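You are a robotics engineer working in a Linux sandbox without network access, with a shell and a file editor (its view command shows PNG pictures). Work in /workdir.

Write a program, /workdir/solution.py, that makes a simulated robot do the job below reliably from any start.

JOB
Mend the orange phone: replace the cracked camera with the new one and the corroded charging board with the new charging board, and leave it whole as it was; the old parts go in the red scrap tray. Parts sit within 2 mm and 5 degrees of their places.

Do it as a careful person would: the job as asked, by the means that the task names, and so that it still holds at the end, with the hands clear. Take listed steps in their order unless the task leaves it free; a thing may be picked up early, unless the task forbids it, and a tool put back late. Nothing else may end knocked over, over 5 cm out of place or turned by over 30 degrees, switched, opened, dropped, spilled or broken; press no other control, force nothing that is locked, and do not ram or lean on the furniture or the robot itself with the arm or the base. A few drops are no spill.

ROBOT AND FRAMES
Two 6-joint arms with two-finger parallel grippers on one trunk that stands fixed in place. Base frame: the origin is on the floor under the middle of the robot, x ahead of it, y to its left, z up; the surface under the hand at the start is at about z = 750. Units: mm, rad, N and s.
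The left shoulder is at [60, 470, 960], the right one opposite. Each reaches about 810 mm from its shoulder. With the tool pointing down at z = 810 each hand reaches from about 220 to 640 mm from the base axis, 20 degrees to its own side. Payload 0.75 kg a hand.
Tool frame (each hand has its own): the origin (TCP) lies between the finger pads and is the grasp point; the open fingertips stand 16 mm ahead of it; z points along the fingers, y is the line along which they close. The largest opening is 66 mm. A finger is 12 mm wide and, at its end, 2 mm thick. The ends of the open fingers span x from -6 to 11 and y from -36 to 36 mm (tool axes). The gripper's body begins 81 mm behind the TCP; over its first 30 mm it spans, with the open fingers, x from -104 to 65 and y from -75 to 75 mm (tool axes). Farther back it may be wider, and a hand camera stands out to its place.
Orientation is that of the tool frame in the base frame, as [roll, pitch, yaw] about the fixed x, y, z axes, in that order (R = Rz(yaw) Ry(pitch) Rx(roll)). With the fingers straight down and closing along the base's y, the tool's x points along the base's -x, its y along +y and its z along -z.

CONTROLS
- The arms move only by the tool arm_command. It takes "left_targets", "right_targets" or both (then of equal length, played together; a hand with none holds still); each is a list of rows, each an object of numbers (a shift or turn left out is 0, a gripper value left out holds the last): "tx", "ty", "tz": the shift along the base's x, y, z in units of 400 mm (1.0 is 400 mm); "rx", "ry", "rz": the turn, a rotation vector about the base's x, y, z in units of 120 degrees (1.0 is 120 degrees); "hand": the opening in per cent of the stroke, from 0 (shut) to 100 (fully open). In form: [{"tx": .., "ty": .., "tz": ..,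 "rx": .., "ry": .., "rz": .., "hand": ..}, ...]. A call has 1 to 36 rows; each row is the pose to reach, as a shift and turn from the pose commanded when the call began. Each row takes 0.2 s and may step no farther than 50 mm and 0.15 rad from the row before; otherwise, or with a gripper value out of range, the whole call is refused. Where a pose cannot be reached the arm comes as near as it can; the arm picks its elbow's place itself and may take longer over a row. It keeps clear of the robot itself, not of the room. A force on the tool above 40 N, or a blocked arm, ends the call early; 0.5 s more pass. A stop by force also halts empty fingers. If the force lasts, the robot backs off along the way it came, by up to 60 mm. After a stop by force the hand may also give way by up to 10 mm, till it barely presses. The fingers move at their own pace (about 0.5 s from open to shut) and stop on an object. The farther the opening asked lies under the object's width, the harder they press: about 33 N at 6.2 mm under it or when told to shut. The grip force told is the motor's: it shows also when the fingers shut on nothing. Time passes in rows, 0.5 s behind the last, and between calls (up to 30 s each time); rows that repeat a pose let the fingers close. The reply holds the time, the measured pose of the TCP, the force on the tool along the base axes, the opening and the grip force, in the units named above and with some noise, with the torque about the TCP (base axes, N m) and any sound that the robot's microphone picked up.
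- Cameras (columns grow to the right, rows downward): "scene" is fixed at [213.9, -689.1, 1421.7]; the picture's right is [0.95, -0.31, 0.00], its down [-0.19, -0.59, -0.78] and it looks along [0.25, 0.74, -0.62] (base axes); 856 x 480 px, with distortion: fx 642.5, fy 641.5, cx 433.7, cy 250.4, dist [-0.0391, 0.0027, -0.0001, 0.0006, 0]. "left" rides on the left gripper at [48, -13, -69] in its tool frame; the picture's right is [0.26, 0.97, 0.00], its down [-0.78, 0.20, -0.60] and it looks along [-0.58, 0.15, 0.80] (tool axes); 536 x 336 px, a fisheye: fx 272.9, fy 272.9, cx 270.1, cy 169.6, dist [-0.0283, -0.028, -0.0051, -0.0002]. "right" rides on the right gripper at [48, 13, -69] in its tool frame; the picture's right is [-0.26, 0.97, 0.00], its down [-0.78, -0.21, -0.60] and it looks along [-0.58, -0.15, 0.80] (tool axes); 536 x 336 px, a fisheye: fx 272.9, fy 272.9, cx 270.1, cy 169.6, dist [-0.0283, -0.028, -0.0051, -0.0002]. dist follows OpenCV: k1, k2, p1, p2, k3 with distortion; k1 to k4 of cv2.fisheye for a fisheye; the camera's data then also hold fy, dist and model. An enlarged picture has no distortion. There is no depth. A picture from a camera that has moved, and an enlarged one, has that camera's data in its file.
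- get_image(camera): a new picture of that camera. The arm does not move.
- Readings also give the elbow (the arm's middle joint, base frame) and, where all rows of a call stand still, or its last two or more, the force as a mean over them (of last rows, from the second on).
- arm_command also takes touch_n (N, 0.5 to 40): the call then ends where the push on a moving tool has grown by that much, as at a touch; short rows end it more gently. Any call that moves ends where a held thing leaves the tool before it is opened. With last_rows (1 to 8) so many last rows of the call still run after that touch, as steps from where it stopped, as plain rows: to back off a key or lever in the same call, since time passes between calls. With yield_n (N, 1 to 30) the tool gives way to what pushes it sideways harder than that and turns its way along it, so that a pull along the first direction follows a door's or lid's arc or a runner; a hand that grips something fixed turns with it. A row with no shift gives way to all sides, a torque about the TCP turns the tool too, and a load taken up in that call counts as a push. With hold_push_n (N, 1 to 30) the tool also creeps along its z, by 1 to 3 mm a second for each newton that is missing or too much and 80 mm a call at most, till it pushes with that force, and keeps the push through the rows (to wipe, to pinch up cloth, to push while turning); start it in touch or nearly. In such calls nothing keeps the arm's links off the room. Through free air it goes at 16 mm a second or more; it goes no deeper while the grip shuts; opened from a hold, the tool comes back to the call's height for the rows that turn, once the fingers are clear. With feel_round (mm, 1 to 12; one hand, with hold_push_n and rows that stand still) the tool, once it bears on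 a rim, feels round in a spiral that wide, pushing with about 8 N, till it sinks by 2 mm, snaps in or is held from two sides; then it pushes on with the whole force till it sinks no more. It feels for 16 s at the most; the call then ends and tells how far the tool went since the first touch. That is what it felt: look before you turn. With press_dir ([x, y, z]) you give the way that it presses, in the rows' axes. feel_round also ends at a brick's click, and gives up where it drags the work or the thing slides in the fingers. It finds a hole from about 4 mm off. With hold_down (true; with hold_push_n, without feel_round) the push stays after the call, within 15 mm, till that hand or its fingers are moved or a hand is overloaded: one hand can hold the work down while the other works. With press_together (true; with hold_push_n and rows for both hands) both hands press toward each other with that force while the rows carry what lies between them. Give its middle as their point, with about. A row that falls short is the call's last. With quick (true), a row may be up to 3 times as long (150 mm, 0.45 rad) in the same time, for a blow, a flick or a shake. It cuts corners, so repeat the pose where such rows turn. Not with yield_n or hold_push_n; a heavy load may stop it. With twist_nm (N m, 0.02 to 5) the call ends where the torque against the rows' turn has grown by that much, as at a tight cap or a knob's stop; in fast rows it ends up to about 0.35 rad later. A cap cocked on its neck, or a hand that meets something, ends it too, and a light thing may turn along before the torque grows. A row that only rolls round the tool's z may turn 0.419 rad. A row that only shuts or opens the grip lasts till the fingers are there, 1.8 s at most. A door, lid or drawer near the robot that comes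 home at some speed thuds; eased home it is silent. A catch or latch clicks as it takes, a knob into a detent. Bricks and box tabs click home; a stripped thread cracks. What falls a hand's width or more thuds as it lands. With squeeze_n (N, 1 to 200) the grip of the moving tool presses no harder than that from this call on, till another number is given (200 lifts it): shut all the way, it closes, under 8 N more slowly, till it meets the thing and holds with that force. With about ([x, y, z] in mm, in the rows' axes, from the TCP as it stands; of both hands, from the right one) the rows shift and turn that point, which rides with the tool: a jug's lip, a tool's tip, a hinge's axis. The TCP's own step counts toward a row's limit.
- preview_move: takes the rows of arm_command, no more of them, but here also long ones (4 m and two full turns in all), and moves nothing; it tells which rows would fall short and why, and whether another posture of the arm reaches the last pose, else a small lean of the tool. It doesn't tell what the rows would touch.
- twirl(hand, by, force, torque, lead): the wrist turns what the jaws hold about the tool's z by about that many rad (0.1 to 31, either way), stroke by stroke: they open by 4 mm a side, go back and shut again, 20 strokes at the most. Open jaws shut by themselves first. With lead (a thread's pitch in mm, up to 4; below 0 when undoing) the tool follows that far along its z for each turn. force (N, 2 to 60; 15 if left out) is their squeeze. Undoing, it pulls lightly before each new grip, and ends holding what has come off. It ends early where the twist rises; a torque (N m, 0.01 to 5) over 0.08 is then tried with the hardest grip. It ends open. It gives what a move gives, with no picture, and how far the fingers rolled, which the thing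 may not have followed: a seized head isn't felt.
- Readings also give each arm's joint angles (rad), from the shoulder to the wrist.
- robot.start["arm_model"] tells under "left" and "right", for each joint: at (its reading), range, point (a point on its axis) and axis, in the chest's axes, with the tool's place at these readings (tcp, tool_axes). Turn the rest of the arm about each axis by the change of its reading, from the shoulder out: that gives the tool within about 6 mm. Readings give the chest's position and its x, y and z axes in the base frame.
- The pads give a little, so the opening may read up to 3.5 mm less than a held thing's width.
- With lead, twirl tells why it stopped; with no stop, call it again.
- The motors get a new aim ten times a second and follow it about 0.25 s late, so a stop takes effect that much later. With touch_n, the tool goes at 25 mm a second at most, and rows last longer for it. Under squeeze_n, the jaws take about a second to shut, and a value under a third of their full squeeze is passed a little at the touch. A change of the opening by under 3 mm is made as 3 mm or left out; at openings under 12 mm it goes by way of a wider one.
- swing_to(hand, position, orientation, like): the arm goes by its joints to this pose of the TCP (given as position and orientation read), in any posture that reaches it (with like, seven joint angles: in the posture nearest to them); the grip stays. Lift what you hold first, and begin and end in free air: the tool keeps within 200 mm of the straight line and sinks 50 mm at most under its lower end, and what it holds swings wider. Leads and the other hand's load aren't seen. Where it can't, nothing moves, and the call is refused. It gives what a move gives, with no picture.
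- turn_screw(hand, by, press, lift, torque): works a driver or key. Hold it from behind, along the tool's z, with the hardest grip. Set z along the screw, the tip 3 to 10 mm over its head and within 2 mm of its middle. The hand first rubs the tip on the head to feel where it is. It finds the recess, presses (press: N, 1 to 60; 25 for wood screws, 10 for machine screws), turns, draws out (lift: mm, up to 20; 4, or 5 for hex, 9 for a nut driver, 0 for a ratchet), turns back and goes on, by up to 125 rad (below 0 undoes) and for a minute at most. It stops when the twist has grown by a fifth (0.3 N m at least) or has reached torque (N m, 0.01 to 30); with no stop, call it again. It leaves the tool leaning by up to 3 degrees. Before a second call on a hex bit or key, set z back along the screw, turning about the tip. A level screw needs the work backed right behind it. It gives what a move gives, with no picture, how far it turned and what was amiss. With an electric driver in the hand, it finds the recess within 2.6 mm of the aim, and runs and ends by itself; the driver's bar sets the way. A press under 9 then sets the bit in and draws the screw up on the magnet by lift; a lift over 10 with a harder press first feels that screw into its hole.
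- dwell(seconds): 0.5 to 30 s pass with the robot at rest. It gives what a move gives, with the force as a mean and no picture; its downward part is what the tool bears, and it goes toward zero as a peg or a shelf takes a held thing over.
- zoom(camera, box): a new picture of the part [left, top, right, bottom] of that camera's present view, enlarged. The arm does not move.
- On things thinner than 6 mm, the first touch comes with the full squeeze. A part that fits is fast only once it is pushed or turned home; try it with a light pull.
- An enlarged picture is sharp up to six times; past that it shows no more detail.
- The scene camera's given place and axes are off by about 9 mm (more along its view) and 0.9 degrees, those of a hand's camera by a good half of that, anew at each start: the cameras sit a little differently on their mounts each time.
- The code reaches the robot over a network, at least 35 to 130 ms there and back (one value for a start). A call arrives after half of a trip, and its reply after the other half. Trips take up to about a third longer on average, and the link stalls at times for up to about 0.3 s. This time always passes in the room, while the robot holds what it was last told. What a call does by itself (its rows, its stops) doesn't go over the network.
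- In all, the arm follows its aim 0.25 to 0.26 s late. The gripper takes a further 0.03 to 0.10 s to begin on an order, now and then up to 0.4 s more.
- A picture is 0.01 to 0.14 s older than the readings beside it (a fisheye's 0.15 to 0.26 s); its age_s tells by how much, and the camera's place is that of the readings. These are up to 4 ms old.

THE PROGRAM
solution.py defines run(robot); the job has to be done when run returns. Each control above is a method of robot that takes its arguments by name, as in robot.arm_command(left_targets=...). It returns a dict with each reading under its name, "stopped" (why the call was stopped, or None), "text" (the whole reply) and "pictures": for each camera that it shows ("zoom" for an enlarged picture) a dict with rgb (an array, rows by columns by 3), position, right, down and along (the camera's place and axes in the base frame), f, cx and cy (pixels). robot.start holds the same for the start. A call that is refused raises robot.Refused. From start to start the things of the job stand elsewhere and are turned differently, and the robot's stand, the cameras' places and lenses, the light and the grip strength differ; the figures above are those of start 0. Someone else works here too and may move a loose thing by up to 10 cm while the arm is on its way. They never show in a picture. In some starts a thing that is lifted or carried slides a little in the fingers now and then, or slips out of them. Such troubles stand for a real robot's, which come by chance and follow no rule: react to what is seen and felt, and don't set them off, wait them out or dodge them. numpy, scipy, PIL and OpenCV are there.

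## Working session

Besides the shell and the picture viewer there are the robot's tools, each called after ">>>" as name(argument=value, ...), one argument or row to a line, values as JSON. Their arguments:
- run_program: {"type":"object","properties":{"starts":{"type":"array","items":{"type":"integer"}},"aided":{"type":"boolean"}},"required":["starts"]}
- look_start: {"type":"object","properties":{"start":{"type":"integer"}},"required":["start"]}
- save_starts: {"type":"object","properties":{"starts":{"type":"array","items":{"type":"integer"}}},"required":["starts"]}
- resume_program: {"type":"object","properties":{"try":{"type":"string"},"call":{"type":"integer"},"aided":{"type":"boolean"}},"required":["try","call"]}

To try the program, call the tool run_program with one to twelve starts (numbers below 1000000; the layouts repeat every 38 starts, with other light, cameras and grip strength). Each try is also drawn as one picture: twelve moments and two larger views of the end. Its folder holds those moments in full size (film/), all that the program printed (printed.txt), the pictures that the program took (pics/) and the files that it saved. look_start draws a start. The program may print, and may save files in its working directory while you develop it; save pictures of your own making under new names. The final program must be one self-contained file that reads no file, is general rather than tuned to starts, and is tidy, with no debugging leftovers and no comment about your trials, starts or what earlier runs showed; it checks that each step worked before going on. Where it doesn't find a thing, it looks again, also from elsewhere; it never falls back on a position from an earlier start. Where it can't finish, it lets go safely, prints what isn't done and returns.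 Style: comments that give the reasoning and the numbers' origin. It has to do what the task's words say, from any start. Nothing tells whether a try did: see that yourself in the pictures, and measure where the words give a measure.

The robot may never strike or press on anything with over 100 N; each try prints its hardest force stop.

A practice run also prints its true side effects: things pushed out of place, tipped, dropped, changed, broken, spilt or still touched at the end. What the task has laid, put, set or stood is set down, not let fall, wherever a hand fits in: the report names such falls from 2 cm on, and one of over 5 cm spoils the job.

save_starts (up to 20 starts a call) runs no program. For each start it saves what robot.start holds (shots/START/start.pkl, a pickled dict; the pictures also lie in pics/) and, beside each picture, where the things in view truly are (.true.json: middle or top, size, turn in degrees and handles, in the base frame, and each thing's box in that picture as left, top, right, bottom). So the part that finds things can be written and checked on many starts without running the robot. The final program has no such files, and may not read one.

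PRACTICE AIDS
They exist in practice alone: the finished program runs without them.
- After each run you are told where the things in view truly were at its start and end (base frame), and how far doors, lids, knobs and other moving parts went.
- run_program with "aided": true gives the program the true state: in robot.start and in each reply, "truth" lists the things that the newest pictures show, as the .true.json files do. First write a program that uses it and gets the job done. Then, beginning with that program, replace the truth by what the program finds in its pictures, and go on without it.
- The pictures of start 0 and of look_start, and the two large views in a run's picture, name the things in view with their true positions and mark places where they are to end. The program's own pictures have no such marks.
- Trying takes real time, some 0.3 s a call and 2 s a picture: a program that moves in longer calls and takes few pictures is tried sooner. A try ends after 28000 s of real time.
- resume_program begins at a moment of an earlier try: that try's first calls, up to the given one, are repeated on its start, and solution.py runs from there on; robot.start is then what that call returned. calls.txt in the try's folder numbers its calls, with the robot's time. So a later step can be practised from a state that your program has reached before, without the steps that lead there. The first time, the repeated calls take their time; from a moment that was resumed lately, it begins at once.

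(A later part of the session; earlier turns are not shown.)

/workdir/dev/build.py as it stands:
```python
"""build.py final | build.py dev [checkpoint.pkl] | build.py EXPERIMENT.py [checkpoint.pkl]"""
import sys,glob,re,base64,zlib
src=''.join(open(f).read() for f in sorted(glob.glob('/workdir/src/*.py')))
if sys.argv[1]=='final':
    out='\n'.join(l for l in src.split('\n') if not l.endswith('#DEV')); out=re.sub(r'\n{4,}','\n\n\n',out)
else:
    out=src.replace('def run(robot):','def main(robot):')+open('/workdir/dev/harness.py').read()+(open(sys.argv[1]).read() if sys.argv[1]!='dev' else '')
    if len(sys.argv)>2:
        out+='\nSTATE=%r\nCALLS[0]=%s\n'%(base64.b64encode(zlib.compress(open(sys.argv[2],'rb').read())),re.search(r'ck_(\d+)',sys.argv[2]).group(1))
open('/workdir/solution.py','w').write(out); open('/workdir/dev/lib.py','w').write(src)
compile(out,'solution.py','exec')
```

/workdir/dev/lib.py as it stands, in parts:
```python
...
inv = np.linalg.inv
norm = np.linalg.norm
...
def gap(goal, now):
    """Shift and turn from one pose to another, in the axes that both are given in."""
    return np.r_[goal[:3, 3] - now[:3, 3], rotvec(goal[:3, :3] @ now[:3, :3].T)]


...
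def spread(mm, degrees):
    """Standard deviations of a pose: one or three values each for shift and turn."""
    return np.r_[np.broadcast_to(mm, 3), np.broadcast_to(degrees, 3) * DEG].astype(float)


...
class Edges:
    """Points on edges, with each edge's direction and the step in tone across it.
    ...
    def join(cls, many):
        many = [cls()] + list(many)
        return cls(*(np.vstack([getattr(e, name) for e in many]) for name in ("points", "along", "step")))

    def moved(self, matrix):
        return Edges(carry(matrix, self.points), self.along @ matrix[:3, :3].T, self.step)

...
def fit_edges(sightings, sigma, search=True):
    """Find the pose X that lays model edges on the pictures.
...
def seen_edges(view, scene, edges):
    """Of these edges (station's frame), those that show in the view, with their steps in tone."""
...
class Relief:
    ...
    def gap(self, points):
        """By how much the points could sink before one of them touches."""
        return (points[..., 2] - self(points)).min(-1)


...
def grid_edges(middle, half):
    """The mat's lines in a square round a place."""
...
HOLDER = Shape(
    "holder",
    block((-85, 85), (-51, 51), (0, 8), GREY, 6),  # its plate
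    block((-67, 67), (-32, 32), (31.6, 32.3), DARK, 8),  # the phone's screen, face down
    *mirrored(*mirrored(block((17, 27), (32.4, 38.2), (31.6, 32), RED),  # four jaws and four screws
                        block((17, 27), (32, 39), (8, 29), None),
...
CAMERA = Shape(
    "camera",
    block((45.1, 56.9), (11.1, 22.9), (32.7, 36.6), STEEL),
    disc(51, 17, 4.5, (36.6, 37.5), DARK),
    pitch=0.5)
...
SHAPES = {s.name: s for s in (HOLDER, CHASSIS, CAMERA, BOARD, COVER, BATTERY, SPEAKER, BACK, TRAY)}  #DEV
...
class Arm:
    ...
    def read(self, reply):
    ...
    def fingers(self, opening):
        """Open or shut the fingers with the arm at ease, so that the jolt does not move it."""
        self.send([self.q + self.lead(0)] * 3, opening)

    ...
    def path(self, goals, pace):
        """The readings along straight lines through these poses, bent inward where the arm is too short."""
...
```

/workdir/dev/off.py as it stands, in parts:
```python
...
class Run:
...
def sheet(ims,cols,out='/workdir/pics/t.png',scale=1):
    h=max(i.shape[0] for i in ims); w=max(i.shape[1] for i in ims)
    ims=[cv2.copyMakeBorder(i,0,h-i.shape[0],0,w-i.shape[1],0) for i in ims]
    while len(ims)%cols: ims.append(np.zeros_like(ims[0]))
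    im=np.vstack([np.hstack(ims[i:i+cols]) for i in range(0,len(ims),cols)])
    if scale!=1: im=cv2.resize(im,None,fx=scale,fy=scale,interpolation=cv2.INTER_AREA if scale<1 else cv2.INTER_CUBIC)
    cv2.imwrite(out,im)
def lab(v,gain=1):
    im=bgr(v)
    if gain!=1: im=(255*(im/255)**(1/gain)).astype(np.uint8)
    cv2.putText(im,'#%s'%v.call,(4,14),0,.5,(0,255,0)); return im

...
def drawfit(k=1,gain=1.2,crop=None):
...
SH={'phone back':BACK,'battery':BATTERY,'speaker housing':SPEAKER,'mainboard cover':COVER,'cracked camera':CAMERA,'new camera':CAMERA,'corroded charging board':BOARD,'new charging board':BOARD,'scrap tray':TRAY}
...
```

```bash
cd /workdir; sed -n '234,345p' runs/036_start63/out.txt | cut -c1-200; ls runs/036_start63
```

```text
[212] PLAN in the phone right grip [51. 17.] 0 lean 18 new camera [51.  17.  32.7] yaw -0.0 tilt 0.0 off [0. 0. 0.]  4.2
[216] located right [454.25 -17.26  53.74] [0.03 0.19 0.13] [0.01 0.29 0.11] 0.81
[216] see new camera [-48.88 144.66  10.98] yaw -0.4 tilt 0.0 |true [-49. 145.  11.] 0 0 0.90
[219] located right [454.73 -17.56  42.64] [-0.09  0.   -0.06] [ 0.1  -0.15  0.08] 0.77
[219] see new camera [-48.93 144.76  10.96] yaw -1.2 tilt 0.0 |true [-49. 145.  11.] 0 0 0.87
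[221]       settle 1 [-0.02 -0.14 -0.23] [ 0.19  0.06 -0.04]
[222]    down [-0.39 -0.55 -1.18] [-0.37  0.12  0.05]
[223]       settle 1 [ 0.07 -0.23  0.17] [ 0.11  0.02 -0.13]
[224] gripped 11.2 [-0.01 -0.19 -0.71]
[226] located right [453.99 -17.91  29.65] [-0.06 -0.19  0.15] [ 0.05 -0.07 -0.01] 0.79
[226] load new camera [-48.46 144.55  10.38] yaw -1.2 tilt 0.2 |true [-49. 145.  11.] -1 0 0.87 [ 0.52  0.   -0.02  0.05 -0.1  -0.01]
[230] located right [453.83 -18.05  42.51] [-0.11 -0.21 -0.05] [-0.01 -0.07  0.09] 0.79
[230] load new camera [-48.62 144.42  23.34] yaw -1.1 tilt 0.6 |true [-49. 145.  24.] -1 0 0.87 [-0.06 -0.01  0.1  -0.01 -0.25  0.  ]
[233] located right [ 554.09 -144.08   63.85] [ 0.36  0.25 -0.35] [-0.23  0.05 -0.19] 0.93
[233] load new camera [51.5  18.22 44.57] yaw -0.0 tilt 0.3 off [ 0.5   1.22 11.87] |true [51. 18. 46.] 0 1 0.72 [ 0.07 -0.04 -0.12  0.06  0.05 -0.  ]
[236]       settle 2 [-0.22 -0.09 -0.38] [-0.1  -0.17 -0.  ]
[238] located right [ 554.43 -144.24   59.51] [0.53 0.98 0.14] [ 0.32 -0.41  0.15] 0.75
[238] load new camera [51.88 18.19 40.17] yaw 0.2 tilt 0.5 off [0.88 1.19 7.47] |true [50. 17. 42.] 0 1 0.73 [ 0.04 -0.02 -0.05  0.04 -0.04 -0.  ]
[247]       settle 8 [ 0.14 -0.12  0.05] [ 0.02 -0.24  0.02]
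[248] sunk new camera [51.87 17.76 34.95] yaw 0.1 tilt 0.2 off [0.87 0.76 2.25] |true [50. 17. 42.] 0 1 0.00
[249] bear 5 [-1.09 -0.66 -1.78] [-0.8 -2.2  4.3]
[250] bear 9 [-0.95 -0.93 -2.12] [-0.5 -3.5  7.7]
[251]    TEXT ['heard: snap']
[251] bear 14 [-0.52 -1.1  -2.56] [-0.3 -2.  11.6]
[255] located right [ 551.69 -144.35   74.46] [-0.68 -0.81 -0.36] [-0.38  0.49 -0.2 ] 0.84
[255] see new camera [49.82 16.54 32.68] yaw -0.6 tilt 0.0 off [-1.18 -0.46 -0.02] |true [49. 17. 34.] -1 2 0.95
[255] ==== STEP 6 corroded charging board in the scrap tray real 822
[255] PLAN in the scrap tray right grip [-48.   0.] 0 lean 30 corroded charging board [ 68.33 149.11   4.01] yaw 30.0 tilt 0.0  21.9
[258] located right [ 454.11 -161.91   78.76] [0.11 0.18 0.57] [0.17 0.02 0.17] 0.87
[258] see corroded charging board [-21.84  -0.04  32.76] yaw 0.1 tilt 0.0 off [ 0.01 -0.04 -0.04] |true [-22.   0.  33.] 0 0 0.90
[261] located right [ 452.82 -162.18   64.02] [-0.13  0.28 -0.21] [-0.07  0.02 -0.12] 0.84
[261] see corroded charging board [-21.78  -0.05  32.75] yaw 0.1 tilt 0.0 off [ 0.07 -0.05 -0.05] |true [-22.   0.  33.] 0 0 0.90
[262]       settle 0 [ 0.43 -0.1  -0.7 ] [0.1  0.03 0.04]
[263]    down [-0.41  0.8   1.4 ] [-0.07  0.07  0.13]
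[266] located right [ 453.44 -163.9    64.09] [ 0.04 -0.33  0.2 ] [ 0.04 -0.04  0.07] 0.85
[266] see corroded charging board [-21.78  -0.05  32.74] yaw 0.1 tilt 0.0 off [ 0.07 -0.05 -0.06] |true [-22.   0.  33.] 0 0 0.88
[269]       settle 2 [0.58 0.06 0.4 ] [ 0.04 -0.28  0.07]
[270]    down [-0.78  0.2   0.6 ] [-0.01  0.27  0.04]
[270]       settle 0 [ 0.78 -0.2  -0.6 ] [ 0.01 -0.27 -0.04]
[271]    TEXT ['heard: pop']
[271] gripped 18.7 [-0.21 -0.5   0.19]
[273] located right [ 452.14 -162.89   52.76] [ 0.   -0.07 -0.34] [0.02 0.01 0.01] 0.82
[273] load corroded charging board [-21.64  -0.61  32.35] yaw 0.1 tilt 0.2 off [ 0.21 -0.61 -0.45] |true [-22.   0.  33.] 0 0 0.76 [ 0.43 -0.23 -0.28 -0.08  0.03  0.08]
[277] located right [ 452.59 -162.3    67.82] [0.14 0.18 0.33] [ 0.02 -0.01 -0.04] 0.83
[277] load corroded charging board [-21.55   0.25  47.96] yaw 0.2 tilt 0.6 off [ 0.3   0.25 15.16] |true [-22.   0.  48.] 0 0 0.75 [-0.46  0.11  0.28  0.19 -0.26  0.06]
[280] located right [546.24 -27.82  49.99] [-0.54 -0.41  0.18] [-0.15  0.05 -0.04] 0.89
[280] load corroded charging board [ 68.02 148.53  30.06] yaw 30.0 tilt 0.2 |true [ 69. 149.  30.] 30 0 0.88 [-0.4   0.05  0.16  0.03  0.14 -0.06]
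[280] see scrap tray [ 54.87 154.53   0.03] yaw 71.4 tilt 0.1 |true [ 54. 149.   0.] -19 0 0.88
[281]       settle 0 [-0.81 -0.08 -1.13] [-0.09 -0.03  0.3 ]
[282] laid 0.31061557582390975
[286] located right [549.5  -21.02  46.71] [ 0.29 -0.01 -0.04] [ 0.06 -0.17 -0.02] 0.85
[286] see corroded charging board [ 71.38 155.27   4.04] yaw 29.9 tilt 0.1 |true [ 72. 156.   4.] 30 0 0.89
[286] ==== STEP 5 new charging board in the phone real 892
[286] PLAN in the phone right grip [-48.   0.] 0 lean 0 new charging board [-21.85   0.    32.8 ] yaw -0.0 tilt 0.0 off [0. 0. 0.]  0.2
[290] located right [369.35 -18.4   50.73] [ 0.13  0.24 -0.36] [ 0.11  0.23 -0.05] 0.85
[290] see new charging board [-110.1   144.86   11.  ] yaw -0.1 tilt 0.0 |true [-111.  145.   11.] 0 0 0.94
[293] located right [369.29 -18.54  38.06] [-0.13 -0.11  0.05] [-0.11  0.02 -0.01] 0.81
[293] see new charging board [-110.24  144.89   11.04] yaw -0.0 tilt 0.1 |true [-111.  145.   11.] 0 0 0.94
[295]       settle 1 [-0.24 -0.01  0.86] [ 0.17  0.02 -0.22]
[296]    down [1.   0.72 0.63] [ 0.04 -0.16  0.22]
[296]       settle 0 [-1.   -0.72 -0.63] [-0.04  0.16 -0.22]
[297] gripped 18.7 [-0.39  0.4  -0.08]
[299] located right [370.04 -16.61  29.26] [ 0.07 -0.05  0.11] [0.03 0.02 0.03] 0.79
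[299] load new charging board [-110.69  145.95   11.13] yaw -0.1 tilt 0.2 |true [-111.  146.   11.] 0 0 0.92 [-0.1  -0.04  0.12  0.02  0.07 -0.25]
[303] located right [369.58 -17.08  40.46] [ 0.32 -0.14 -0.03] [ 0.01 -0.03 -0.02] 0.81
[303] load new charging board [-111.19  145.43   22.27] yaw -0.1 tilt 0.2 |true [-111.  146.   22.] 0 0 0.93 [-0.01  0.01  0.01  0.01  0.05 -0.01]
[304]    TEXT ['stopped in row 19 (right hand): the held thing left the tool; the commanded pose is now the measured one']
[304] MISHAP stopped in row 19 (right hand): the held thing left the tool; the commanded pose is now the measured one
[311] located right [ 461.62 -145.15   85.07] [-0.41  0.19 -0.05] [ 0.05 -0.05  0.15] 0.91
[314] located right [ 471.15 -159.97   84.54] [ 0.19  0.07 -0.24] [ 0.04  0.02 -0.07] 0.95
[314] spot new charging board [-24.82  47.95   8.26] yaw -14.1 tilt 15.8 |true [-25.  48.   0.] -15 16 0.96 0.88
[314] spot new charging board [-24.81  47.95   8.23] yaw -14.1 tilt 15.8 |true [-25.  48.   0.] -15 16 0.96 0.86
[314] spot new charging board [-24.81  47.96   8.22] yaw -14.1 tilt 15.8 |true [-25.  48.   0.] -15 16 0.97 0.82
[314] spot new charging board [-24.93  47.86   8.6 ] yaw -14.1 tilt 16.0 |true [-25.  48.   0.] -15 16 0.96 0.81
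[314] spot new charging board [-33.32  43.52  33.46] yaw -24.5 tilt 46.2 |true [-25.  48.   0.] -15 16 0.41 0.75
[314] spot new charging board [-32.53  35.08  32.94] yaw 15.8 tilt 37.6 |true [-25.  48.   0.] -15 16 0.42 0.62
[314] spot new charging board [-25.33  46.88  10.53] yaw -13.9 tilt 16.6 |true [-25.  48.   0.] -15 16 0.98 0.62
[314] spot new charging board [-28.35  35.76  33.74] yaw -10.1 tilt 23.9 |true [-25.  48.   0.] -15 16 0.63 0.61
[314] spot new charging board [-27.32  39.53  23.27] yaw -5.8 tilt 39.9 |true [-25.  48.   0.] -15 16 0.59 0.59
[314] spot new charging board [-26.    41.35  21.12] yaw -10.7 tilt 23.3 |true [-25.  48.   0.] -15 16 0.58 0.58
[314] inspected new charging board [-25.14  47.7    9.25] yaw -13.9 tilt 16.3 |true [-25.  48.   0.] -15 16 0.98
[314] PLAN in the phone right grip [-48.   0.] 0 lean 6 new charging board [-21.85   0.    32.8 ] yaw -0.0 tilt 0.0 off [0. 0. 0.]  5.4
[318] located right [454.92 -97.78  47.95] [ 0.07 -0.39 -0.35] [-0.33  0.06 -0.18] 0.7
[318] see new charging board [-25.22  47.61   9.27] yaw -14.3 tilt 16.3 |true [-25.  48.   0.] -15 16 0.65
[321] located right [ 455.05 -100.11   37.62] [-0.05 -0.27  0.18] [-0.01 -0.08  0.02] 0.67
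[321] see new charging board [-25.36  47.65   9.24] yaw -14.3 tilt 16.3 |true [-25.  48.   0.] -15 16 0.59
[327]       settle 5 [-0.39 -0.17 -0.04] [-0.14  0.2  -0.02]
[328]    down [-0.12 -0.5  -1.33] [-0.06 -0.13 -0.03]
[329]       settle 1 [ 0.32 -0.19  0.52] [0.05 0.07 0.14]
[330] gripped 18.7 [0.81 0.38 0.71]
[332] located right [ 454.68 -103.26   25.42] [-0.14 -0.01  0.04] [ 0.19 -0.06  0.04] 0.6
[332] load new charging board [-23.43  47.91   9.03] yaw -14.3 tilt 15.7 |true [-24.  49.   2.] -15 13 0.50 [ 1.14  0.11 -0.9   0.13  0.21  0.04]
[336] located right [ 453.47 -104.36   34.77] [ 0.16 -0.12  0.15] [0.04 0.11 0.03] 0.68
[336] load new charging board [-25.21  46.69  17.93] yaw -14.5 tilt 15.7 |true [-26.  48.  12.] -15 13 0.38 [-0.43  0.01 -0.24  0.35  0.17 -0.01]
[337]    TEXT ['stopped in row 5 (right hand): the held thing left the tool; the commanded pose is now the measured one']
[337] MISHAP stopped in row 5 (right hand): the held thing left the tool; the commanded pose is now the measured one
[344] located right [ 459.31 -117.61   84.77] [-0.13  0.28 -0.03] [ 0.08 -0.15  0.11] 0.88
[347] located right [ 467.32 -133.19   85.47] [-0.04  0.13 -0.12] [ 0.01  0.13 -0.04] 0.92
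[347] spot new charging board [-26.13  46.36   6.53] yaw 2.0 tilt 2.6 |true [-27.  46.   8.] 2 0 0.92 0.77
[347] spot new charging board [-25.87  46.38   5.92] yaw 2.0 tilt 2.1 |true [-27.  46.   8.] 2 0 0.96 0.76
[347] spot new charging board [-27.02  46.06  13.45] yaw 1.9 tilt 24.8 |true [-27.  46.   8.] 2 0 0.72 0.73
[347] spot new charging board [-26.14  46.36   6.55] yaw 2.0 tilt 2.6 |true [-27.  46.   8.] 2 0 0.92 0.66
[347] spot new charging board [-28.34  36.49  18.17] yaw -7.2 tilt 48.8 |true [-27.  46.   8.] 2 0 0.38 0.57
[347] spot new charging board [-29.49  41.4   20.97] yaw 9.1 tilt 18.5 |true [-27.  46.   8.] 2 0 0.45 0.71
[347] spot new charging board [-26.86  45.06  11.49] yaw 1.3 tilt 3.4 |true [-27.  46.   8.] 2 0 0.88 0.70
[347] spot new charging board [-26.69  46.62   7.36] yaw 1.8 tilt 1.3 |true [-27.  46.   8.] 2 0 0.97 0.69
[347] spot new charging board [-30.26  38.48  28.75] yaw -11.6 tilt 32.2 |true [-27.  46.   8.] 2 0 0.55 0.60
[347] spot new charging board [-18.    39.2   28.52] yaw 179.5 tilt 16.8 |true [-27.  46.   8.] 2 0 0.54 0.56
[347] inspected new charging board [-26.69  46.38   7.9 ] yaw 2.1 tilt 2.0 |true [-27.  46.   8.] 2 0 0.92
[347] STOPPED there is no way to take the new charging board and put it in the phone
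[349] real time 1021
calls.txt
ck_137.pkl
ck_161.pkl
ck_188.pkl
ck_212.pkl
ck_255.pkl
ck_286.pkl
ck_51.pkl
ck_82.pkl
film
film.png
log.pkl
out.txt
pics
printed.txt
solution.py
```

```bash
cd /workdir; sed -n '307,336p' runs/036_start62/out.txt | cut -c1-200; python3 - <<'E'
import sys; sys.path.insert(0,'/workdir/dev')
from off import *
R=Run('036_start63')
ks=[k for k in R.views if k>=250]
print(ks)
sel=[k for k in ks if 250<=k<=256]+[k for k in ks if 300<=k][::2]
ims=[cv2.resize(lab(R.views[k]),(480,320)) for k in sel][:20]
sheet(ims,3)
E
```

```text
[321] PLAN in the phone right grip [-48.   0.] 0 lean 6 new charging board [-21.85   0.    32.8 ] yaw 0.0 tilt 0.0 off [ 0.  0. -0.]  1.8
[326] located right [ 319.62 -163.31   96.33] [-0.13  0.97  0.53] [-0.3   0.02  0.06] 0.74
[330] located right [318.37  56.69  54.97] [ 0.6  -0.77  0.13] [ 0.14  0.04 -0.01] 0.87
[330] see new charging board [-109.9   144.62   10.99] yaw -0.0 tilt 0.1 |true [-111.  145.   11.] 0 0 0.91
[333] located right [319.44  57.58  41.25] [-0.16  0.06 -0.01] [ 0.04  0.01 -0.01] 0.87
[333] see new charging board [-110.07  144.63   11.  ] yaw -0.0 tilt 0.1 |true [-111.  145.   11.] 0 0 0.87
[334]       settle 0 [-0.24  0.35 -0.92] [-0.06  0.    0.11]
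[335]    down [-0.24 -1.6  -0.68] [-0.34  0.13 -0.06]
[335]       settle 0 [0.24 1.6  0.68] [ 0.34 -0.13  0.06]
[336] gripped 18.8 [0.9 0.8 0.3]
[338] located right [319.11  56.53  28.85] [-0.07  0.03 -0.09] [ 0.05 -0.02 -0.04] 0.85
[338] load new charging board [-109.39  143.86   11.49] yaw -0.0 tilt 0.5 |true [-109.  144.   11.] 0 0 0.91 [-0.22  0.03  0.17  0.07  0.02  0.07]
[342] located right [319.4   55.82  41.8 ] [ 0.31 -0.1   0.12] [0.02 0.04 0.04] 0.86
[342] load new charging board [-109.14  143.06   24.57] yaw -0.2 tilt 0.4 |true [-109.  144.   24.] 0 0 0.92 [-0.06 -0.01  0.13  0.01  0.06 -0.  ]
[345] located right [407.12 -86.43  61.33] [-0.39  0.23 -0.27] [-0.05 -0.11  0.01] 0.88
[345] load new charging board [-21.27   0.87  43.77] yaw 0.1 tilt 0.3 off [ 0.58  0.87 10.97] |true [-21.   1.  44.] 0 0 0.64 [ 0.23 -0.03 -0.29  0.14 -0.21 -0.  ]
[346]       settle 0 [-0.19 -0.38 -0.06] [-0.21  0.05 -0.03]
[348] located right [406.68 -86.67  57.21] [-0.12  0.13 -0.31] [-0.06  0.02  0.1 ] 0.88
[348] load new charging board [-22.43   0.65  35.39] yaw 0.2 tilt 7.5 off [-0.58  0.65  2.59] |true [-22.   1.  40.] 0 0 0.66 [-0.22 -0.01 -0.75  0.15  7.53  0.08]
[359]       settle 10 [-0.37 -0.7  -0.1 ] [-0.72  0.22 -0.3 ]
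[360] sunk new charging board [-20.75   1.66  34.47] yaw 0.5 tilt 0.9 off [1.1  1.66 1.67] |true [-22.   1.  40.] 0 0 0.00
[361] bear 5 [-0.12 -0.31 -0.42] [0.6 1.5 6.4]
[362] bear 9 [-0.03 -0.51 -0.94] [ 2.6  1.8 10.2]
[363] bear 14 [-0.14 -0.82 -1.35] [ 3.1  0.2 14.4]
[364] bear 20 [-0.16 -1.23 -1.68] [ 4.7  2.6 19.6]
[365]    TEXT ['heard: snap']
[369] located right [403.9  -87.19  72.43] [-0.11  0.29 -0.01] [-0.09 -0.08 -0.11] 0.8
[369] see new charging board [-21.95  -0.76  32.78] yaw -1.4 tilt 0.0 off [-0.1  -0.76 -0.02] |true [-22.  -1.  33.] -2 0 0.88
[369] ==== STEP 4 mainboard cover in the phone real 1060
[369] PLAN in the phone right grip [46.  0.] 0 lean 6 mainboard cover [46.   0.  33.1] yaw 0.0 tilt 0.0 off [ 0.  0. -0.]  1.7
[254, 255, 257, 258, 260, 261, 265, 266, 272, 273, 276, 277, 279, 280, 285, 286, 289, 290, 292, 293, 298, 299, 302, 303, 310, 311, 313, 314, 317, 318, 320, 321, 331, 332, 335, 336, 343, 344, 346, 347]
```

View /workdir/pics/t.png

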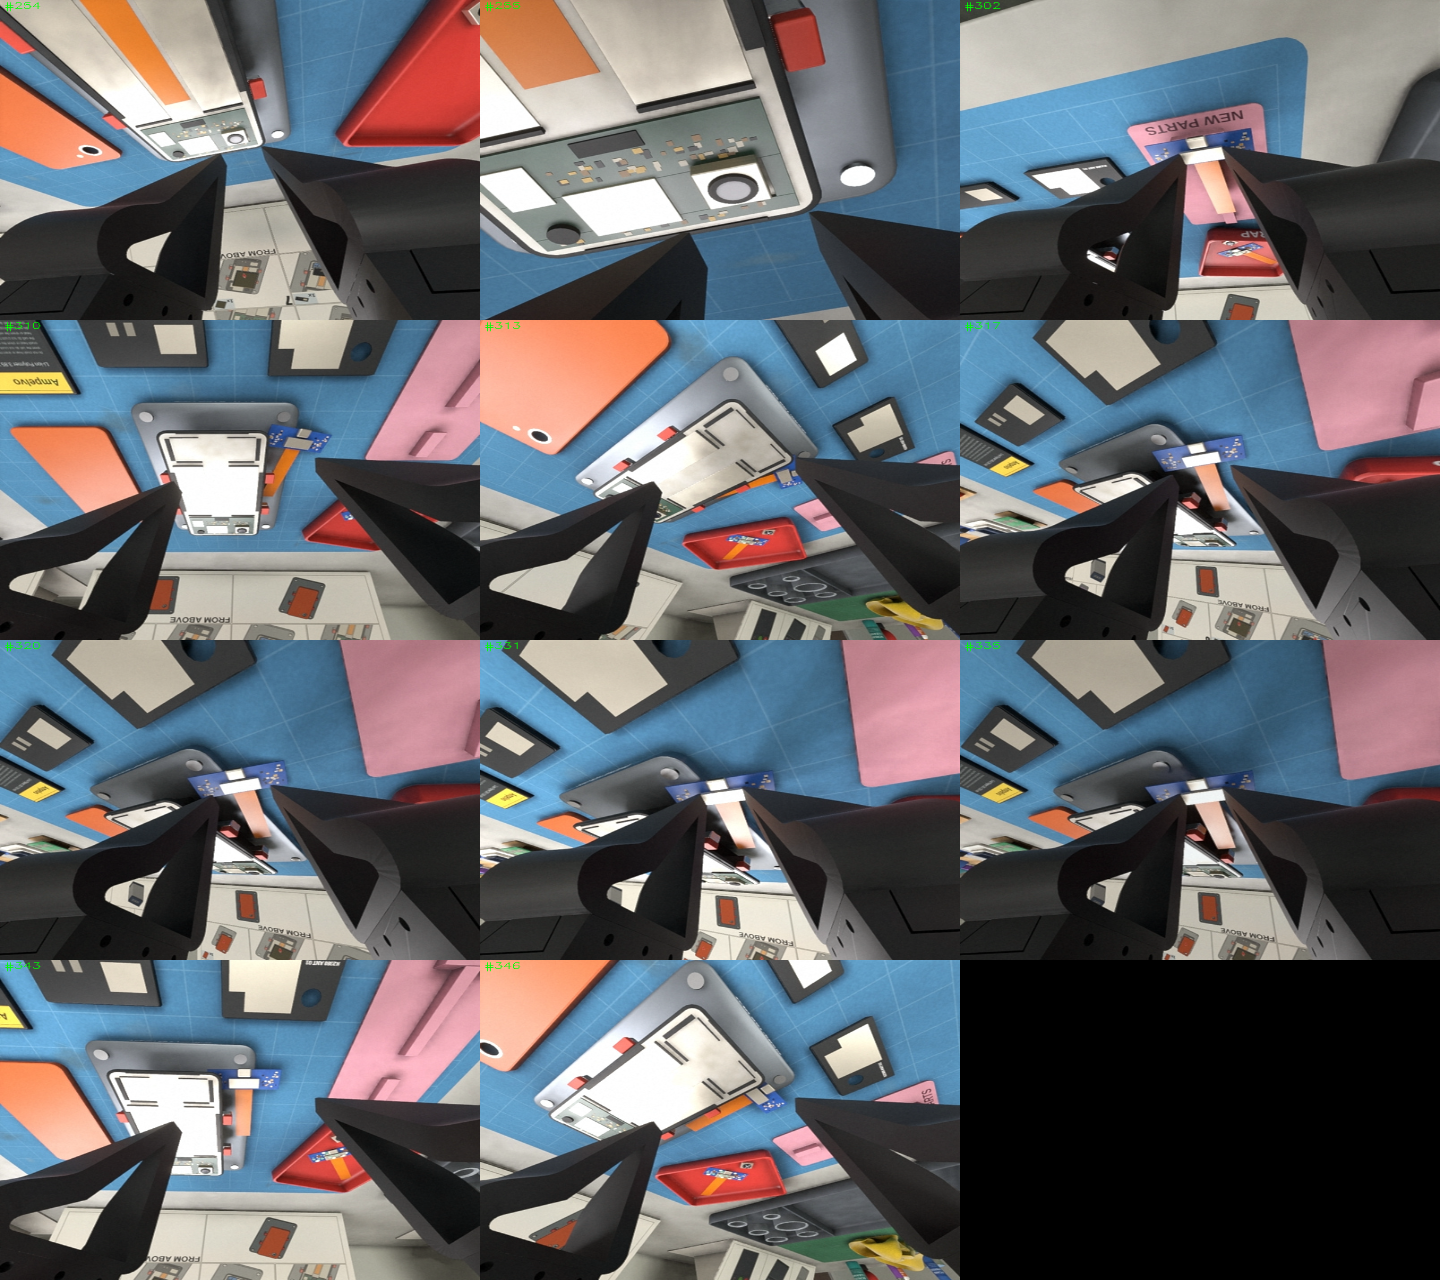

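```bash
cd /workdir; cat > dev/an5.py <<'E'
import re,sys,glob,numpy as np
SEAT={'new camera':(51,17,32.7),'new charging board':(-21.85,0,32.8),'mainboard cover':(46,0,33.1),'speaker housing':(-50.65,0,33.1),'battery':(-5,0,33.5),'phone back':(0,0,33.1)}
num=lambda s:np.array([float(x) for x in re.findall(r'-?\d+\.?\d*',s)])
rows=[];pre=[]
for f in sorted(sum((glob.glob(f'/workdir/runs/{r}_*/out.txt') for r in sys.argv[1:]),[])):
    L=open(f).read().splitlines(); snap=False; last=None; force=0
    for l in L:
        if 'PLAN' in l: snap=False; force=0
        if 'snap' in l: snap=True
        m=re.match(r'\[(\d+)\] bear (\d+)',l)
        if m: force=int(m[2])
        m=re.match(r'\[(\d+)\] (see|load) ([a-z ]+) \[(.*?)\] yaw (\S+) tilt (\S+) off \[(.*?)\] \|true \[(.*?)\] (\S+) (\S+) (\S+)',l)
        if m and m[3] in SEAT:
            e=num(m[4]); t=num(m[8])
            if m[2]=='load' and 3<num(m[7])[2]<9 or m[2]=='load' and float(m[6])>3: last=(m[1],(e-t).round(1),float(m[6]),float(m[10]),m[11])
            if m[2]=='see' and snap:
                snap=False; off=t-SEAT[m[3]]
                rows.append((f.split('/')[-2],m[1],m[3],off.round(1),m[9],m[10],num(m[7]),m[5],force,last))
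print(len(rows))
for r in rows:
    if abs(r[3]).max()>0.9 or abs(float(r[4]))>=1 or float(r[5])>=1 or (r[9] and abs(r[9][1]).max()>1.3): print(*r)
E
python3 dev/an5.py 032 033 034 036
```

```text
260
032_start124 229 new camera [0.  0.  0.3] -1 0 [ 0.01 -0.06 -0.02] -0.6 9 ('217', array([-0.5,  0.2, -0.3]), 0.3, 1.0, '0.85')
032_start125 237 new camera [0.  0.  0.3] -1 0 [-0.02 -0.14 -0.01] -1.2 20 ('216', array([ 0.2, -0.2, -1. ]), 0.4, 1.0, '0.86')
032_start132 259 new camera [0.  0.  0.3] -1 0 [-0.09 -0.1   0.  ] -1.8 9 ('241', array([ 0.8,  0. , -1.4]), 0.2, 1.0, '0.76')
033_start155 405 new charging board [-0.1  0.   0.2] -1 0 [-0.03 -0.29 -0.06] -0.5 14 ('389', array([-0.3, -0.6,  0.2]), 0.4, 1.0, '0.48')
033_start164 214 new camera [0.  0.  0.3] 0 0 [-0.04 -0.16 -0.  ] -0.4 5 ('207', array([ 0.4, -0.4, -1.4]), 0.3, 1.0, '0.81')
033_start164 501 phone back [ 0.   0.  -0.1] 1 0 [-0.07  0.11 -0.08] 0.8 20 ('473', array([ 0.2, -0.1, -0.2]), 0.2, 0.0, '0.94')
033_start165 254 new camera [0.  0.  0.3] -1 0 [-0.05 -0.01 -0.  ] -0.7 20 ('240', array([-0.2, -0.4, -0.2]), 0.1, 0.0, '0.85')
034_start161 244 new camera [0.  0.  0.3] 2 0 [ 0.07 -0.07  0.01] 1.5 20 ('227', array([ 0.1, -0.2, -0.6]), 0.5, 1.0, '0.85')
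034_start167 227 new camera [0.  0.  0.3] 1 0 [ 0.07 -0.09  0.01] 0.2 9 ('213', array([ 0.1,  0.6, -1.5]), 0.6, 1.0, '0.80')
034_start171 233 new camera [0.  0.  0.3] -1 0 [-0.14 -0.09 -0.  ] -1.0 5 ('217', array([ 0.3, -0.1, -0.7]), 0.4, 1.0, '0.81')
036_start105 378 speaker housing [-0.4  0.  -0.1] -1 0 [-0.05 -0.04  0.04] -0.2 14 ('364', array([ 0.1, -0.7,  0.7]), 0.2, 1.0, '0.98')
036_start61 258 new camera [0.  0.  0.3] 0 0 [ 0.04 -0.04 -0.01] -0.1 20 ('226', array([ 1. , -0.1, -1.4]), 0.0, 2.0, '0.76')
036_start62 369 new charging board [-0.1 -1.   0.2] -2 0 [-0.1  -0.76 -0.02] -1.4 20 ('348', array([-0.4, -0.4, -4.6]), 7.5, 0.0, '0.66')
036_start63 255 new camera [-2.   0.   1.3] -1 2 [-1.18 -0.46 -0.02] -0.6 14 ('238', array([ 1.9,  1.2, -1.8]), 0.5, 1.0, '0.73')
```

```bash
cd /workdir; python3 - <<'E'
import sys; sys.path.insert(0,'/workdir/dev')
from off import *
R=Run('036_start63')
ims=[]
for call in (233,238):
    c,k,name,place,share,scene=[p for p in R.parts if p[0]==call][0]
    scene=[(lib.SHAPES[n],p) for n,p in scene]+[(CAMERA,place)]
    V=[R.views[call-1],R.views[call]]
    ph=[p for s,p in scene if s is HOLDER][0]
    fixed=[(s,p) for s,p in scene if np.allclose(p,ph)]
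    tool=V[0].fingers[1]
    edges=Edges.join([Edges.join(s.edges.moved(p) for s,p in fixed),grid_edges(tool[:2,3],70+tool[2,3])])
    shown=[seen_edges(v,scene+[v.fingers],edges).moved(inv(tool)) for v in V]
    S=[(v,inv(v.pose)@tool,e) for v,e in zip(V,shown)]
    f,s=fit_edges(S,spread(.01,.01),False); print(call,s,[len(e) for e in shown])
    ims+=drawfit(1,1.0)
    for sg in (spread(1,.35),spread(2,.7)):
        f,s=fit_edges(S,sg,True); print('  ',gap(tool@inv(f),tool)*[1,1,1,57,57,57],s)
sheet(ims,2)
E
```

```text
233 0.9296052631578947 [1129, 391]
   [-0. -0.  0.  0. -0.  0.] 0.9296052631578947
   [-0. -0.  0.  0. -0.  0.] 0.9302631578947368
238 0.7529761904761905 [1043, 301]
   [ 0.01 -0.    0.    0.   -0.01 -0.  ] 0.7477678571428571
   [-0.01  0.01  0.01 -0.01 -0.01  0.01] 0.7507440476190477
```

View /workdir/pics/t.png

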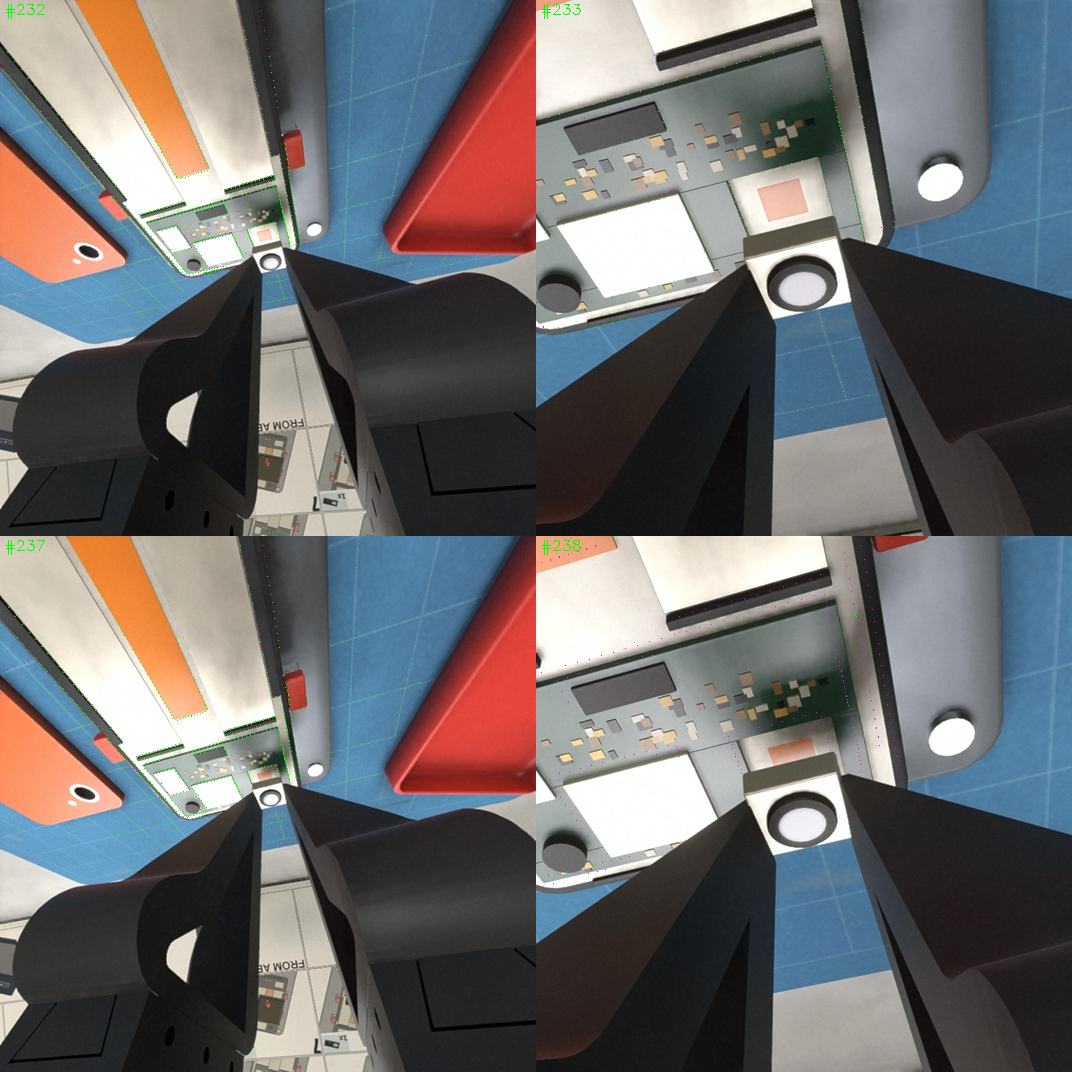

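```bash
cd /workdir; python3 - <<'E'
import sys; sys.path.insert(0,'/workdir/dev')
from off import *
R=Run('036_start63')
for n in range(233,241):
    e=R.replies[n]; r=e[2]
    print(n,e[0],{k:r.get(k) for k in ('clock','right_position','right_orientation')}, [(c,p['position'],p.get('age_s')) for c,p in (r.get('pictures') or {}).items()])
print(R.replies[238][2]['text']); print(R.replies[238][2]['pictures']['zoom'].keys()); print(R.replies[236][1])
E
sed -n '232,240p' runs/036_start63/calls.txt; cat runs/036_start63/pics/$(ls runs/036_start63/pics | grep json | sed -n 60p)
```

```text
233 zoom {'clock': None, 'right_position': None, 'right_orientation': None} [('zoom', array([ 486. , -109.4,  865. ]), 0.207)]
234 arm_command {'clock': 375.0, 'right_position': [552.0, -127.6, 807.8], 'right_orientation': [-3.133, 0.323, 3.088]} []
235 arm_command {'clock': 376.6, 'right_position': [552.4, -126.5, 809.4], 'right_orientation': [-3.137, 0.321, 3.086]} []
236 arm_command {'clock': 378.2, 'right_position': [553.2, -127.2, 809.5], 'right_orientation': [-3.131, 0.324, 3.089]} []
237 zoom {'clock': None, 'right_position': None, 'right_orientation': None} [('zoom', array([ 485.8, -110.8,  861.2]), 0.205)]
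238 zoom {'clock': None, 'right_position': None, 'right_orientation': None} [('zoom', array([ 485.8, -110.8,  861.3]), 0.205)]
239 arm_command {'clock': 381.1, 'right_position': [553.7, -127.5, 804.8], 'right_orientation': [-3.13, 0.327, 3.086]} []
240 arm_command {'clock': 382.8, 'right_position': [553.4, -127.3, 806.6], 'right_orientation': [-3.133, 0.326, 3.084]} []
2.67 times; it has an f, cx and cy of its own
dict_keys(['position', 'right', 'down', 'along', 'f', 'cx', 'cy', 'age_s', 'rgb'])
{'right_targets': [{'tx': 0.0003377236074331336, 'ty': 0.0021270780705101443, 'tz': 0.01838700924946977, 'rx': 0.004763471441508066, 'ry': -0.0034519372027335075, 'rz': 0.0011544218380088152}, {'tx': 0.0014733497752348512, 'ty': 0.0009433395108293042, 'tz': 0.018812897120061508, 'rx': 0.0033395977485035444, 'ry': -0.0046026756112089815, 'rz': 0.0017591378679822085}, {'tx': 0.0018752967038750512, 'ty': 0.0005251211064311079, 'tz': 0.018965118361655015, 'rx': 0.0028357670228023693, 'ry': -0.005009859786788996, 'rz': 0.0019731086210348276}, {'tx': 0.0020850304895085967, 'ty': 0.0003070541032908736, 'tz': 0.01904485388498699, 'rx': 0.0025728991319592396, 'ry': -0.005222303664671743, 'rz': 0.002084744347076417}, {'tx': 0.0020850304895085967, 'ty': 0.0003070541032908736, 'tz': 0.01904485388498699, 'rx': 0.0025728991319592396, 'ry': -0.005222303664671743, 'rz': 0.002084744347076417}]}
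232 372.3 s zoom
233 372.4 s zoom
234 375.0 s arm_command
235 376.6 s arm_command
236 378.2 s arm_command
237 378.3 s zoom
238 378.4 s zoom
239 381.1 s arm_command
240 382.8 s arm_command
{"position": [357.5, -232.6, 858.1], "right": [-0.0512, 0.9975, 0.0481], "down": [0.6872, 0.0002, 0.7265], "along": [0.7247, 0.0703, -0.6855], "f": 505.2, "cx": 266.8, "cy": 443.1, "age_s": 0.217}
```

```bash
cd /workdir; python3 - <<'E'
import sys; sys.path.insert(0,'/workdir/dev')
from off import *
R=Run('036_start63')
for n in (232,233,237,238):
    e=R.replies[n]; p=e[2]['pictures']['zoom']
    print(n,e[1],{k:np.round(v,4).tolist() for k,v in p.items() if k!='rgb'},R.views[n].rgb.shape,e[2]['text'])
    v=R.views[n]
for call in (233,238):
    c,k,name,place,share,scene=[p for p in R.parts if p[0]==call][0]
    scene=[(lib.SHAPES[n],p) for n,p in scene]+[(CAMERA,place)]
    V=[R.views[call-1],R.views[call]]
    ph=[p for s,p in scene if s is HOLDER][0]
    fixed=[(s,p) for s,p in scene if np.allclose(p,ph)]
    tool=V[0].fingers[1]
    edges=Edges.join([Edges.join(s.edges.moved(p) for s,p in fixed),grid_edges(tool[:2,3],70+tool[2,3])])
    shown=[seen_edges(v,scene+[v.fingers],edges).moved(inv(tool)) for v in V]
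    for v,e in zip(V,shown):
        f,s=fit_edges([(v,inv(v.pose)@tool,e)],spread(1.5,.5),True); print('  ',v.call,gap(tool@inv(f),tool)*[1,1,1,57,57,57],s)
E
```

```text
232 {'camera': 'right', 'box': [70, 20, 470, 280]} {'position': [486.0, -109.4, 864.9], 'right': [0.2963, 0.9523, 0.0729], 'down': [0.5274, -0.2267, 0.8187], 'along': [0.7962, -0.2042, -0.5694], 'f': 229.8, 'cx': 268.1, 'cy': 302.0, 'age_s': 0.207} (536, 536, 3) 0.84 times; it has an f, cx and cy of its own
233 {'camera': 'right', 'box': [183, 59, 363, 185]} {'position': [486.0, -109.4, 865.0], 'right': [0.2963, 0.9523, 0.0729], 'down': [0.5274, -0.2267, 0.8187], 'along': [0.7962, -0.2042, -0.5694], 'f': 728.1, 'cx': 258.4, 'cy': 411.4, 'age_s': 0.207} (536, 536, 3) 2.67 times; it has an f, cx and cy of its own
237 {'camera': 'right', 'box': [70, 20, 470, 280]} {'position': [485.8, -110.8, 861.2], 'right': [0.2976, 0.952, 0.0714], 'down': [0.5333, -0.2278, 0.8147], 'along': [0.7919, -0.2044, -0.5755], 'f': 229.8, 'cx': 268.1, 'cy': 302.0, 'age_s': 0.205} (536, 536, 3) 0.84 times; it has an f, cx and cy of its own
238 {'camera': 'right', 'box': [183, 59, 363, 185]} {'position': [485.8, -110.8, 861.3], 'right': [0.2977, 0.9519, 0.0712], 'down': [0.5334, -0.2277, 0.8147], 'along': [0.7918, -0.2046, -0.5756], 'f': 728.1, 'cx': 258.4, 'cy': 411.4, 'age_s': 0.205} (536, 536, 3) 2.67 times; it has an f, cx and cy of its own
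   232 [-0.03  0.1   0.11  0.02 -0.04  0.08] 0.9574844995571302
   233 [-0.02 -0.01  0.06 -0.02  0.06 -0.02] 0.8925831202046036
   237 [-0.  0. -0. -0.  0.  0.] 0.9463087248322147
   238 [-0.82 -1.04 -0.16 -0.28  0.44 -0.23] 0.8438538205980066
```

```bash
cd /workdir; nproc; cat > dev/an6.py <<'E'
import sys; sys.path.insert(0,'/workdir/dev')
from off import *
from multiprocessing import Pool
cv2.setNumThreads(1)
def one(run):
    R=Run(run); out=[]; done=set()
    for c,k,name,place,share,scene in R.parts:
        if c in done or c not in R.views or c-1 not in R.views or not R.views[c].known or not R.views[c-1].known or k not in('see','load'): continue
        done.add(c)
        scene=[(lib.SHAPES[n],p) for n,p in scene]+[(SH[name],place)]
        ph=[p for s,p in scene if s is HOLDER]
        if not ph: continue
        fixed=[(s,p) for s,p in scene if np.allclose(p,ph[0])]
        V=[R.views[c-1],R.views[c]]; tool=V[0].fingers[1]
        edges=Edges.join([Edges.join(s.edges.moved(p) for s,p in fixed),grid_edges(tool[:2,3],70+tool[2,3])])
        shown=[seen_edges(v,scene+[v.fingers],edges).moved(inv(tool)) for v in V]
        if min(map(len,shown))<120: continue
        g=[];ss=[]
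        for v,e in zip(V,shown):
            f,s=fit_edges([(v,inv(v.pose)@tool,e)],spread(1,.35),True); g.append(gap(tool@inv(f),tool)*[1,1,1,57,57,57]); ss.append(s)
        out.append((run,c,k,name,g[1]-g[0],ss,R.replies[c][2]['pictures']['zoom']['age_s']))
    return out
if __name__=='__main__':
    with Pool(4) as p: rows=sum(p.map(one,sys.argv[1:]),[])
    d=np.array([norm(r[4][:3]) for r in rows]); print(len(d),np.percentile(d,[50,75,90,95,99]))
    for r in rows:
        if norm(r[4][:3])>0.6 and min(r[5])>0.6: print(*r[:5],np.round(r[5],2),r[6])
E
time OMP_NUM_THREADS=1 python3 dev/an6.py $(ls runs | grep ^036)
```

```text
2
Still running in the background as job /tmp/bash_jobs.1000/00d697ae71a0 (pid 12657).
```

```bash
cd /workdir; cat > dev/an7.py <<'E'
import re,sys,glob,numpy as np
num=lambda s:np.array([float(x) for x in re.findall(r'-?\d+\.?\d*',s)])
n=0
for f in sorted(sum((glob.glob(f'/workdir/runs/{r}_*/out.txt') for r in sys.argv[1:]),[])):
    prev=None
    for l in open(f):
        m=re.match(r'\[(\d+)\] load ([a-z ]+) \[(.*?)\] yaw (\S+) tilt (\S+) (?:off \[.*?\] )?\|true \[(.*?)\] (\S+) (\S+) (\S+) \[(.*?)\]',l)
        if m:
            n+=1; ch=num(m[10]); err=num(m[3])-num(m[6])
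            if abs(ch[:3]).max()>1.3 or abs(ch[3:]).max()>2 or abs(err).max()>2.2 or abs(float(m[5])-float(m[8]))>2.5: print(f.split('/')[-2],m[1],m[2],'err',err.round(1),'tilt',m[5],m[8],'share',m[9],'prev',prev,ch)
            prev=m[9]
print(n)
E
python3 dev/an7.py 032 033 034 036; grep -n -i "drop\|SLIP" src/*.py dev/build.py | grep DEV | head
```

```text
032_start119 200 new camera err [ 0.6 -0.9  0. ] tilt 0.1 1 share 0.93 prev 0.87 [ 1.71 -0.05  0.1   0.12 -0.04 -0.05]
032_start119 247 new camera err [ 0.5 -0.1 -1.1] tilt 0.4 3 share 0.90 prev 0.88 [ 0.22 -0.01 -0.23 -0.    0.46  0.  ]
032_start119 258 new camera err [ 0.8 -0.6 -1.2] tilt 0.1 3 share 0.85 prev 0.91 [-0.05  0.    0.09 -0.01  0.1   0.  ]
032_start119 512 phone back err [-0.  -0.  -0.5] tilt 0.4 0 share 0.98 prev 0.86 [-1.32 -0.04 -0.06  0.05 -0.26 -0.19]
032_start124 276 corroded charging board err [-0.6  2.3 -0.5] tilt 0.6 0 share 0.84 prev 0.91 [ 0.77  0.12 -0.25 -0.09  0.06  0.17]
032_start132 277 corroded charging board err [-1.1 -2.6  0.2] tilt 0.5 0 share 0.90 prev 0.64 [-0.55  0.08  0.34 -0.04  0.17 -0.01]
033_start115 203 new camera err [ 1.  -0.7 -0.8] tilt 3.2 1 share 0.86 prev 0.49 [-0.52 -0.06  1.59 -0.23 -0.03  0.07]
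033_start115 277 new camera err [-0.3 -0.6 -2.6] tilt 2.0 3 share 0.84 prev 0.82 [ 0.03 -0.01 -0.01  0.04  0.06 -0.  ]
033_start115 412 new camera err [ 0.4 -0.2 -0.3] tilt 0.3 0 share 0.85 prev 0.68 [ 1.51  0.04 -0.19  0.02  0.   -0.01]
033_start117 455 speaker housing err [-0.1 -0.1  0.6] tilt 0.6 1 share 0.90 prev 0.95 [-0.03 -0.02 -1.7  -0.43 -0.04  0.04]
033_start154 239 corroded charging board err [-1.2 -0.5  0.2] tilt 0.1 0 share 0.43 prev 0.84 [-1.51  0.04  0.38 -0.07 -0.01  0.06]
033_start154 243 corroded charging board err [ 0.4  0.2 -0.5] tilt 0.7 0 share 0.60 prev 0.43 [ 1.71 -0.02 -0.72  0.07 -0.26 -0.03]
033_start156 93 phone back err [-0.1  1.9 13.9] tilt 28.0 28 share 0.95 prev 0.89 [-0.18 -0.32  5.87 -9.85 -0.36 -0.29]
033_start156 97 phone back err [-0.   2.8 13.9] tilt 27.7 28 share 0.92 prev 0.95 [ 0.04 -0.06 -0.03 -0.14 -0.02 -0.04]
033_start164 274 corroded charging board err [ 1.4  0.5 -0.4] tilt 0.4 1 share 0.83 prev 0.92 [ 1.4   0.15 -0.52  0.39  0.37 -0.13]
033_start165 266 corroded charging board err [-1.4  0.3 -0.1] tilt 0.1 0 share 0.53 prev 0.85 [-1.89 -0.01  0.27  0.04 -0.01 -0.01]
033_start165 270 corroded charging board err [-0.2  0.2 -0.3] tilt 0.0 0 share 0.58 prev 0.53 [ 1.74 -0.03  0.03  0.08 -0.07 -0.  ]
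033_start165 273 corroded charging board err [-0.6 -2.9  1.6] tilt 2.0 0 share 0.92 prev 0.58 [-0.22  0.06  0.23  0.04  0.14  0.  ]
034_start160 302 corroded charging board err [ 1.1 -0.5 -0.1] tilt 0.2 0 share 0.83 prev 0.87 [ 1.51  0.14 -0.45  0.01  0.14 -0.02]
034_start167 281 corroded charging board err [ 0.6 -0.1  0.1] tilt 0.3 0 share 0.86 prev 0.91 [ 1.34  0.14  0.12  0.17 -0.08  0.17]
036_start58 166 cracked camera err [ 0.2  0.  -0. ] tilt 3.7 0 share 0.88 prev 0.81 [-0.41  0.01  0.18 -0.19 -3.61 -0.01]
036_start58 173 cracked camera err [-0.2 -0.5  0.2] tilt 0.2 4 share 0.90 prev 0.87 [-0.08  0.01  0.03  0.    0.04 -0.  ]
036_start59 418 battery err [1.  0.1 4.9] tilt 9.7 9 share 0.86 prev 0.93 [-0.21 -0.01 -0.03 -0.2  -0.03  0.35]
036_start59 422 battery err [ 0.5 -0.2  4.6] tilt 9.4 9 share 0.91 prev 0.86 [ 0.02 -0.01 -0.02  0.02 -0.08  0.  ]
036_start62 281 corroded charging board err [-0.9  2.6 13.7] tilt 0.5 1 share 0.88 prev 0.92 [ 0.15  0.   -0.24  0.03 -0.17  0.02]
036_start62 348 new charging board err [-0.4 -0.4 -4.6] tilt 7.5 0 share 0.66 prev 0.64 [-0.22 -0.01 -0.75  0.15  7.53  0.08]
036_start63 122 battery err [1.  0.4 5.2] tilt 10.6 10 share 0.94 prev 0.92 [-0.08 -0.03  0.13  0.01 -0.22  0.04]
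036_start63 126 battery err [0.9 0.8 5.3] tilt 10.7 10 share 0.90 prev 0.94 [ 0.04 -0.01 -0.07 -0.08 -0.08  0.  ]
036_start63 332 new charging board err [ 0.6 -1.1  7. ] tilt 15.7 13 share 0.50 prev 0.93 [ 1.14  0.11 -0.9   0.13  0.21  0.04]
036_start63 336 new charging board err [ 0.8 -1.3  5.9] tilt 15.7 13 share 0.38 prev 0.50 [-0.43  0.01 -0.24  0.35  0.17 -0.01]
036_start64 345 speaker housing err [-0.1 -0.2  0.7] tilt 3.6 4 share 0.95 prev 0.95 [-0.12 -0.    0.54 -0.17  4.66 -0.01]
2075
```

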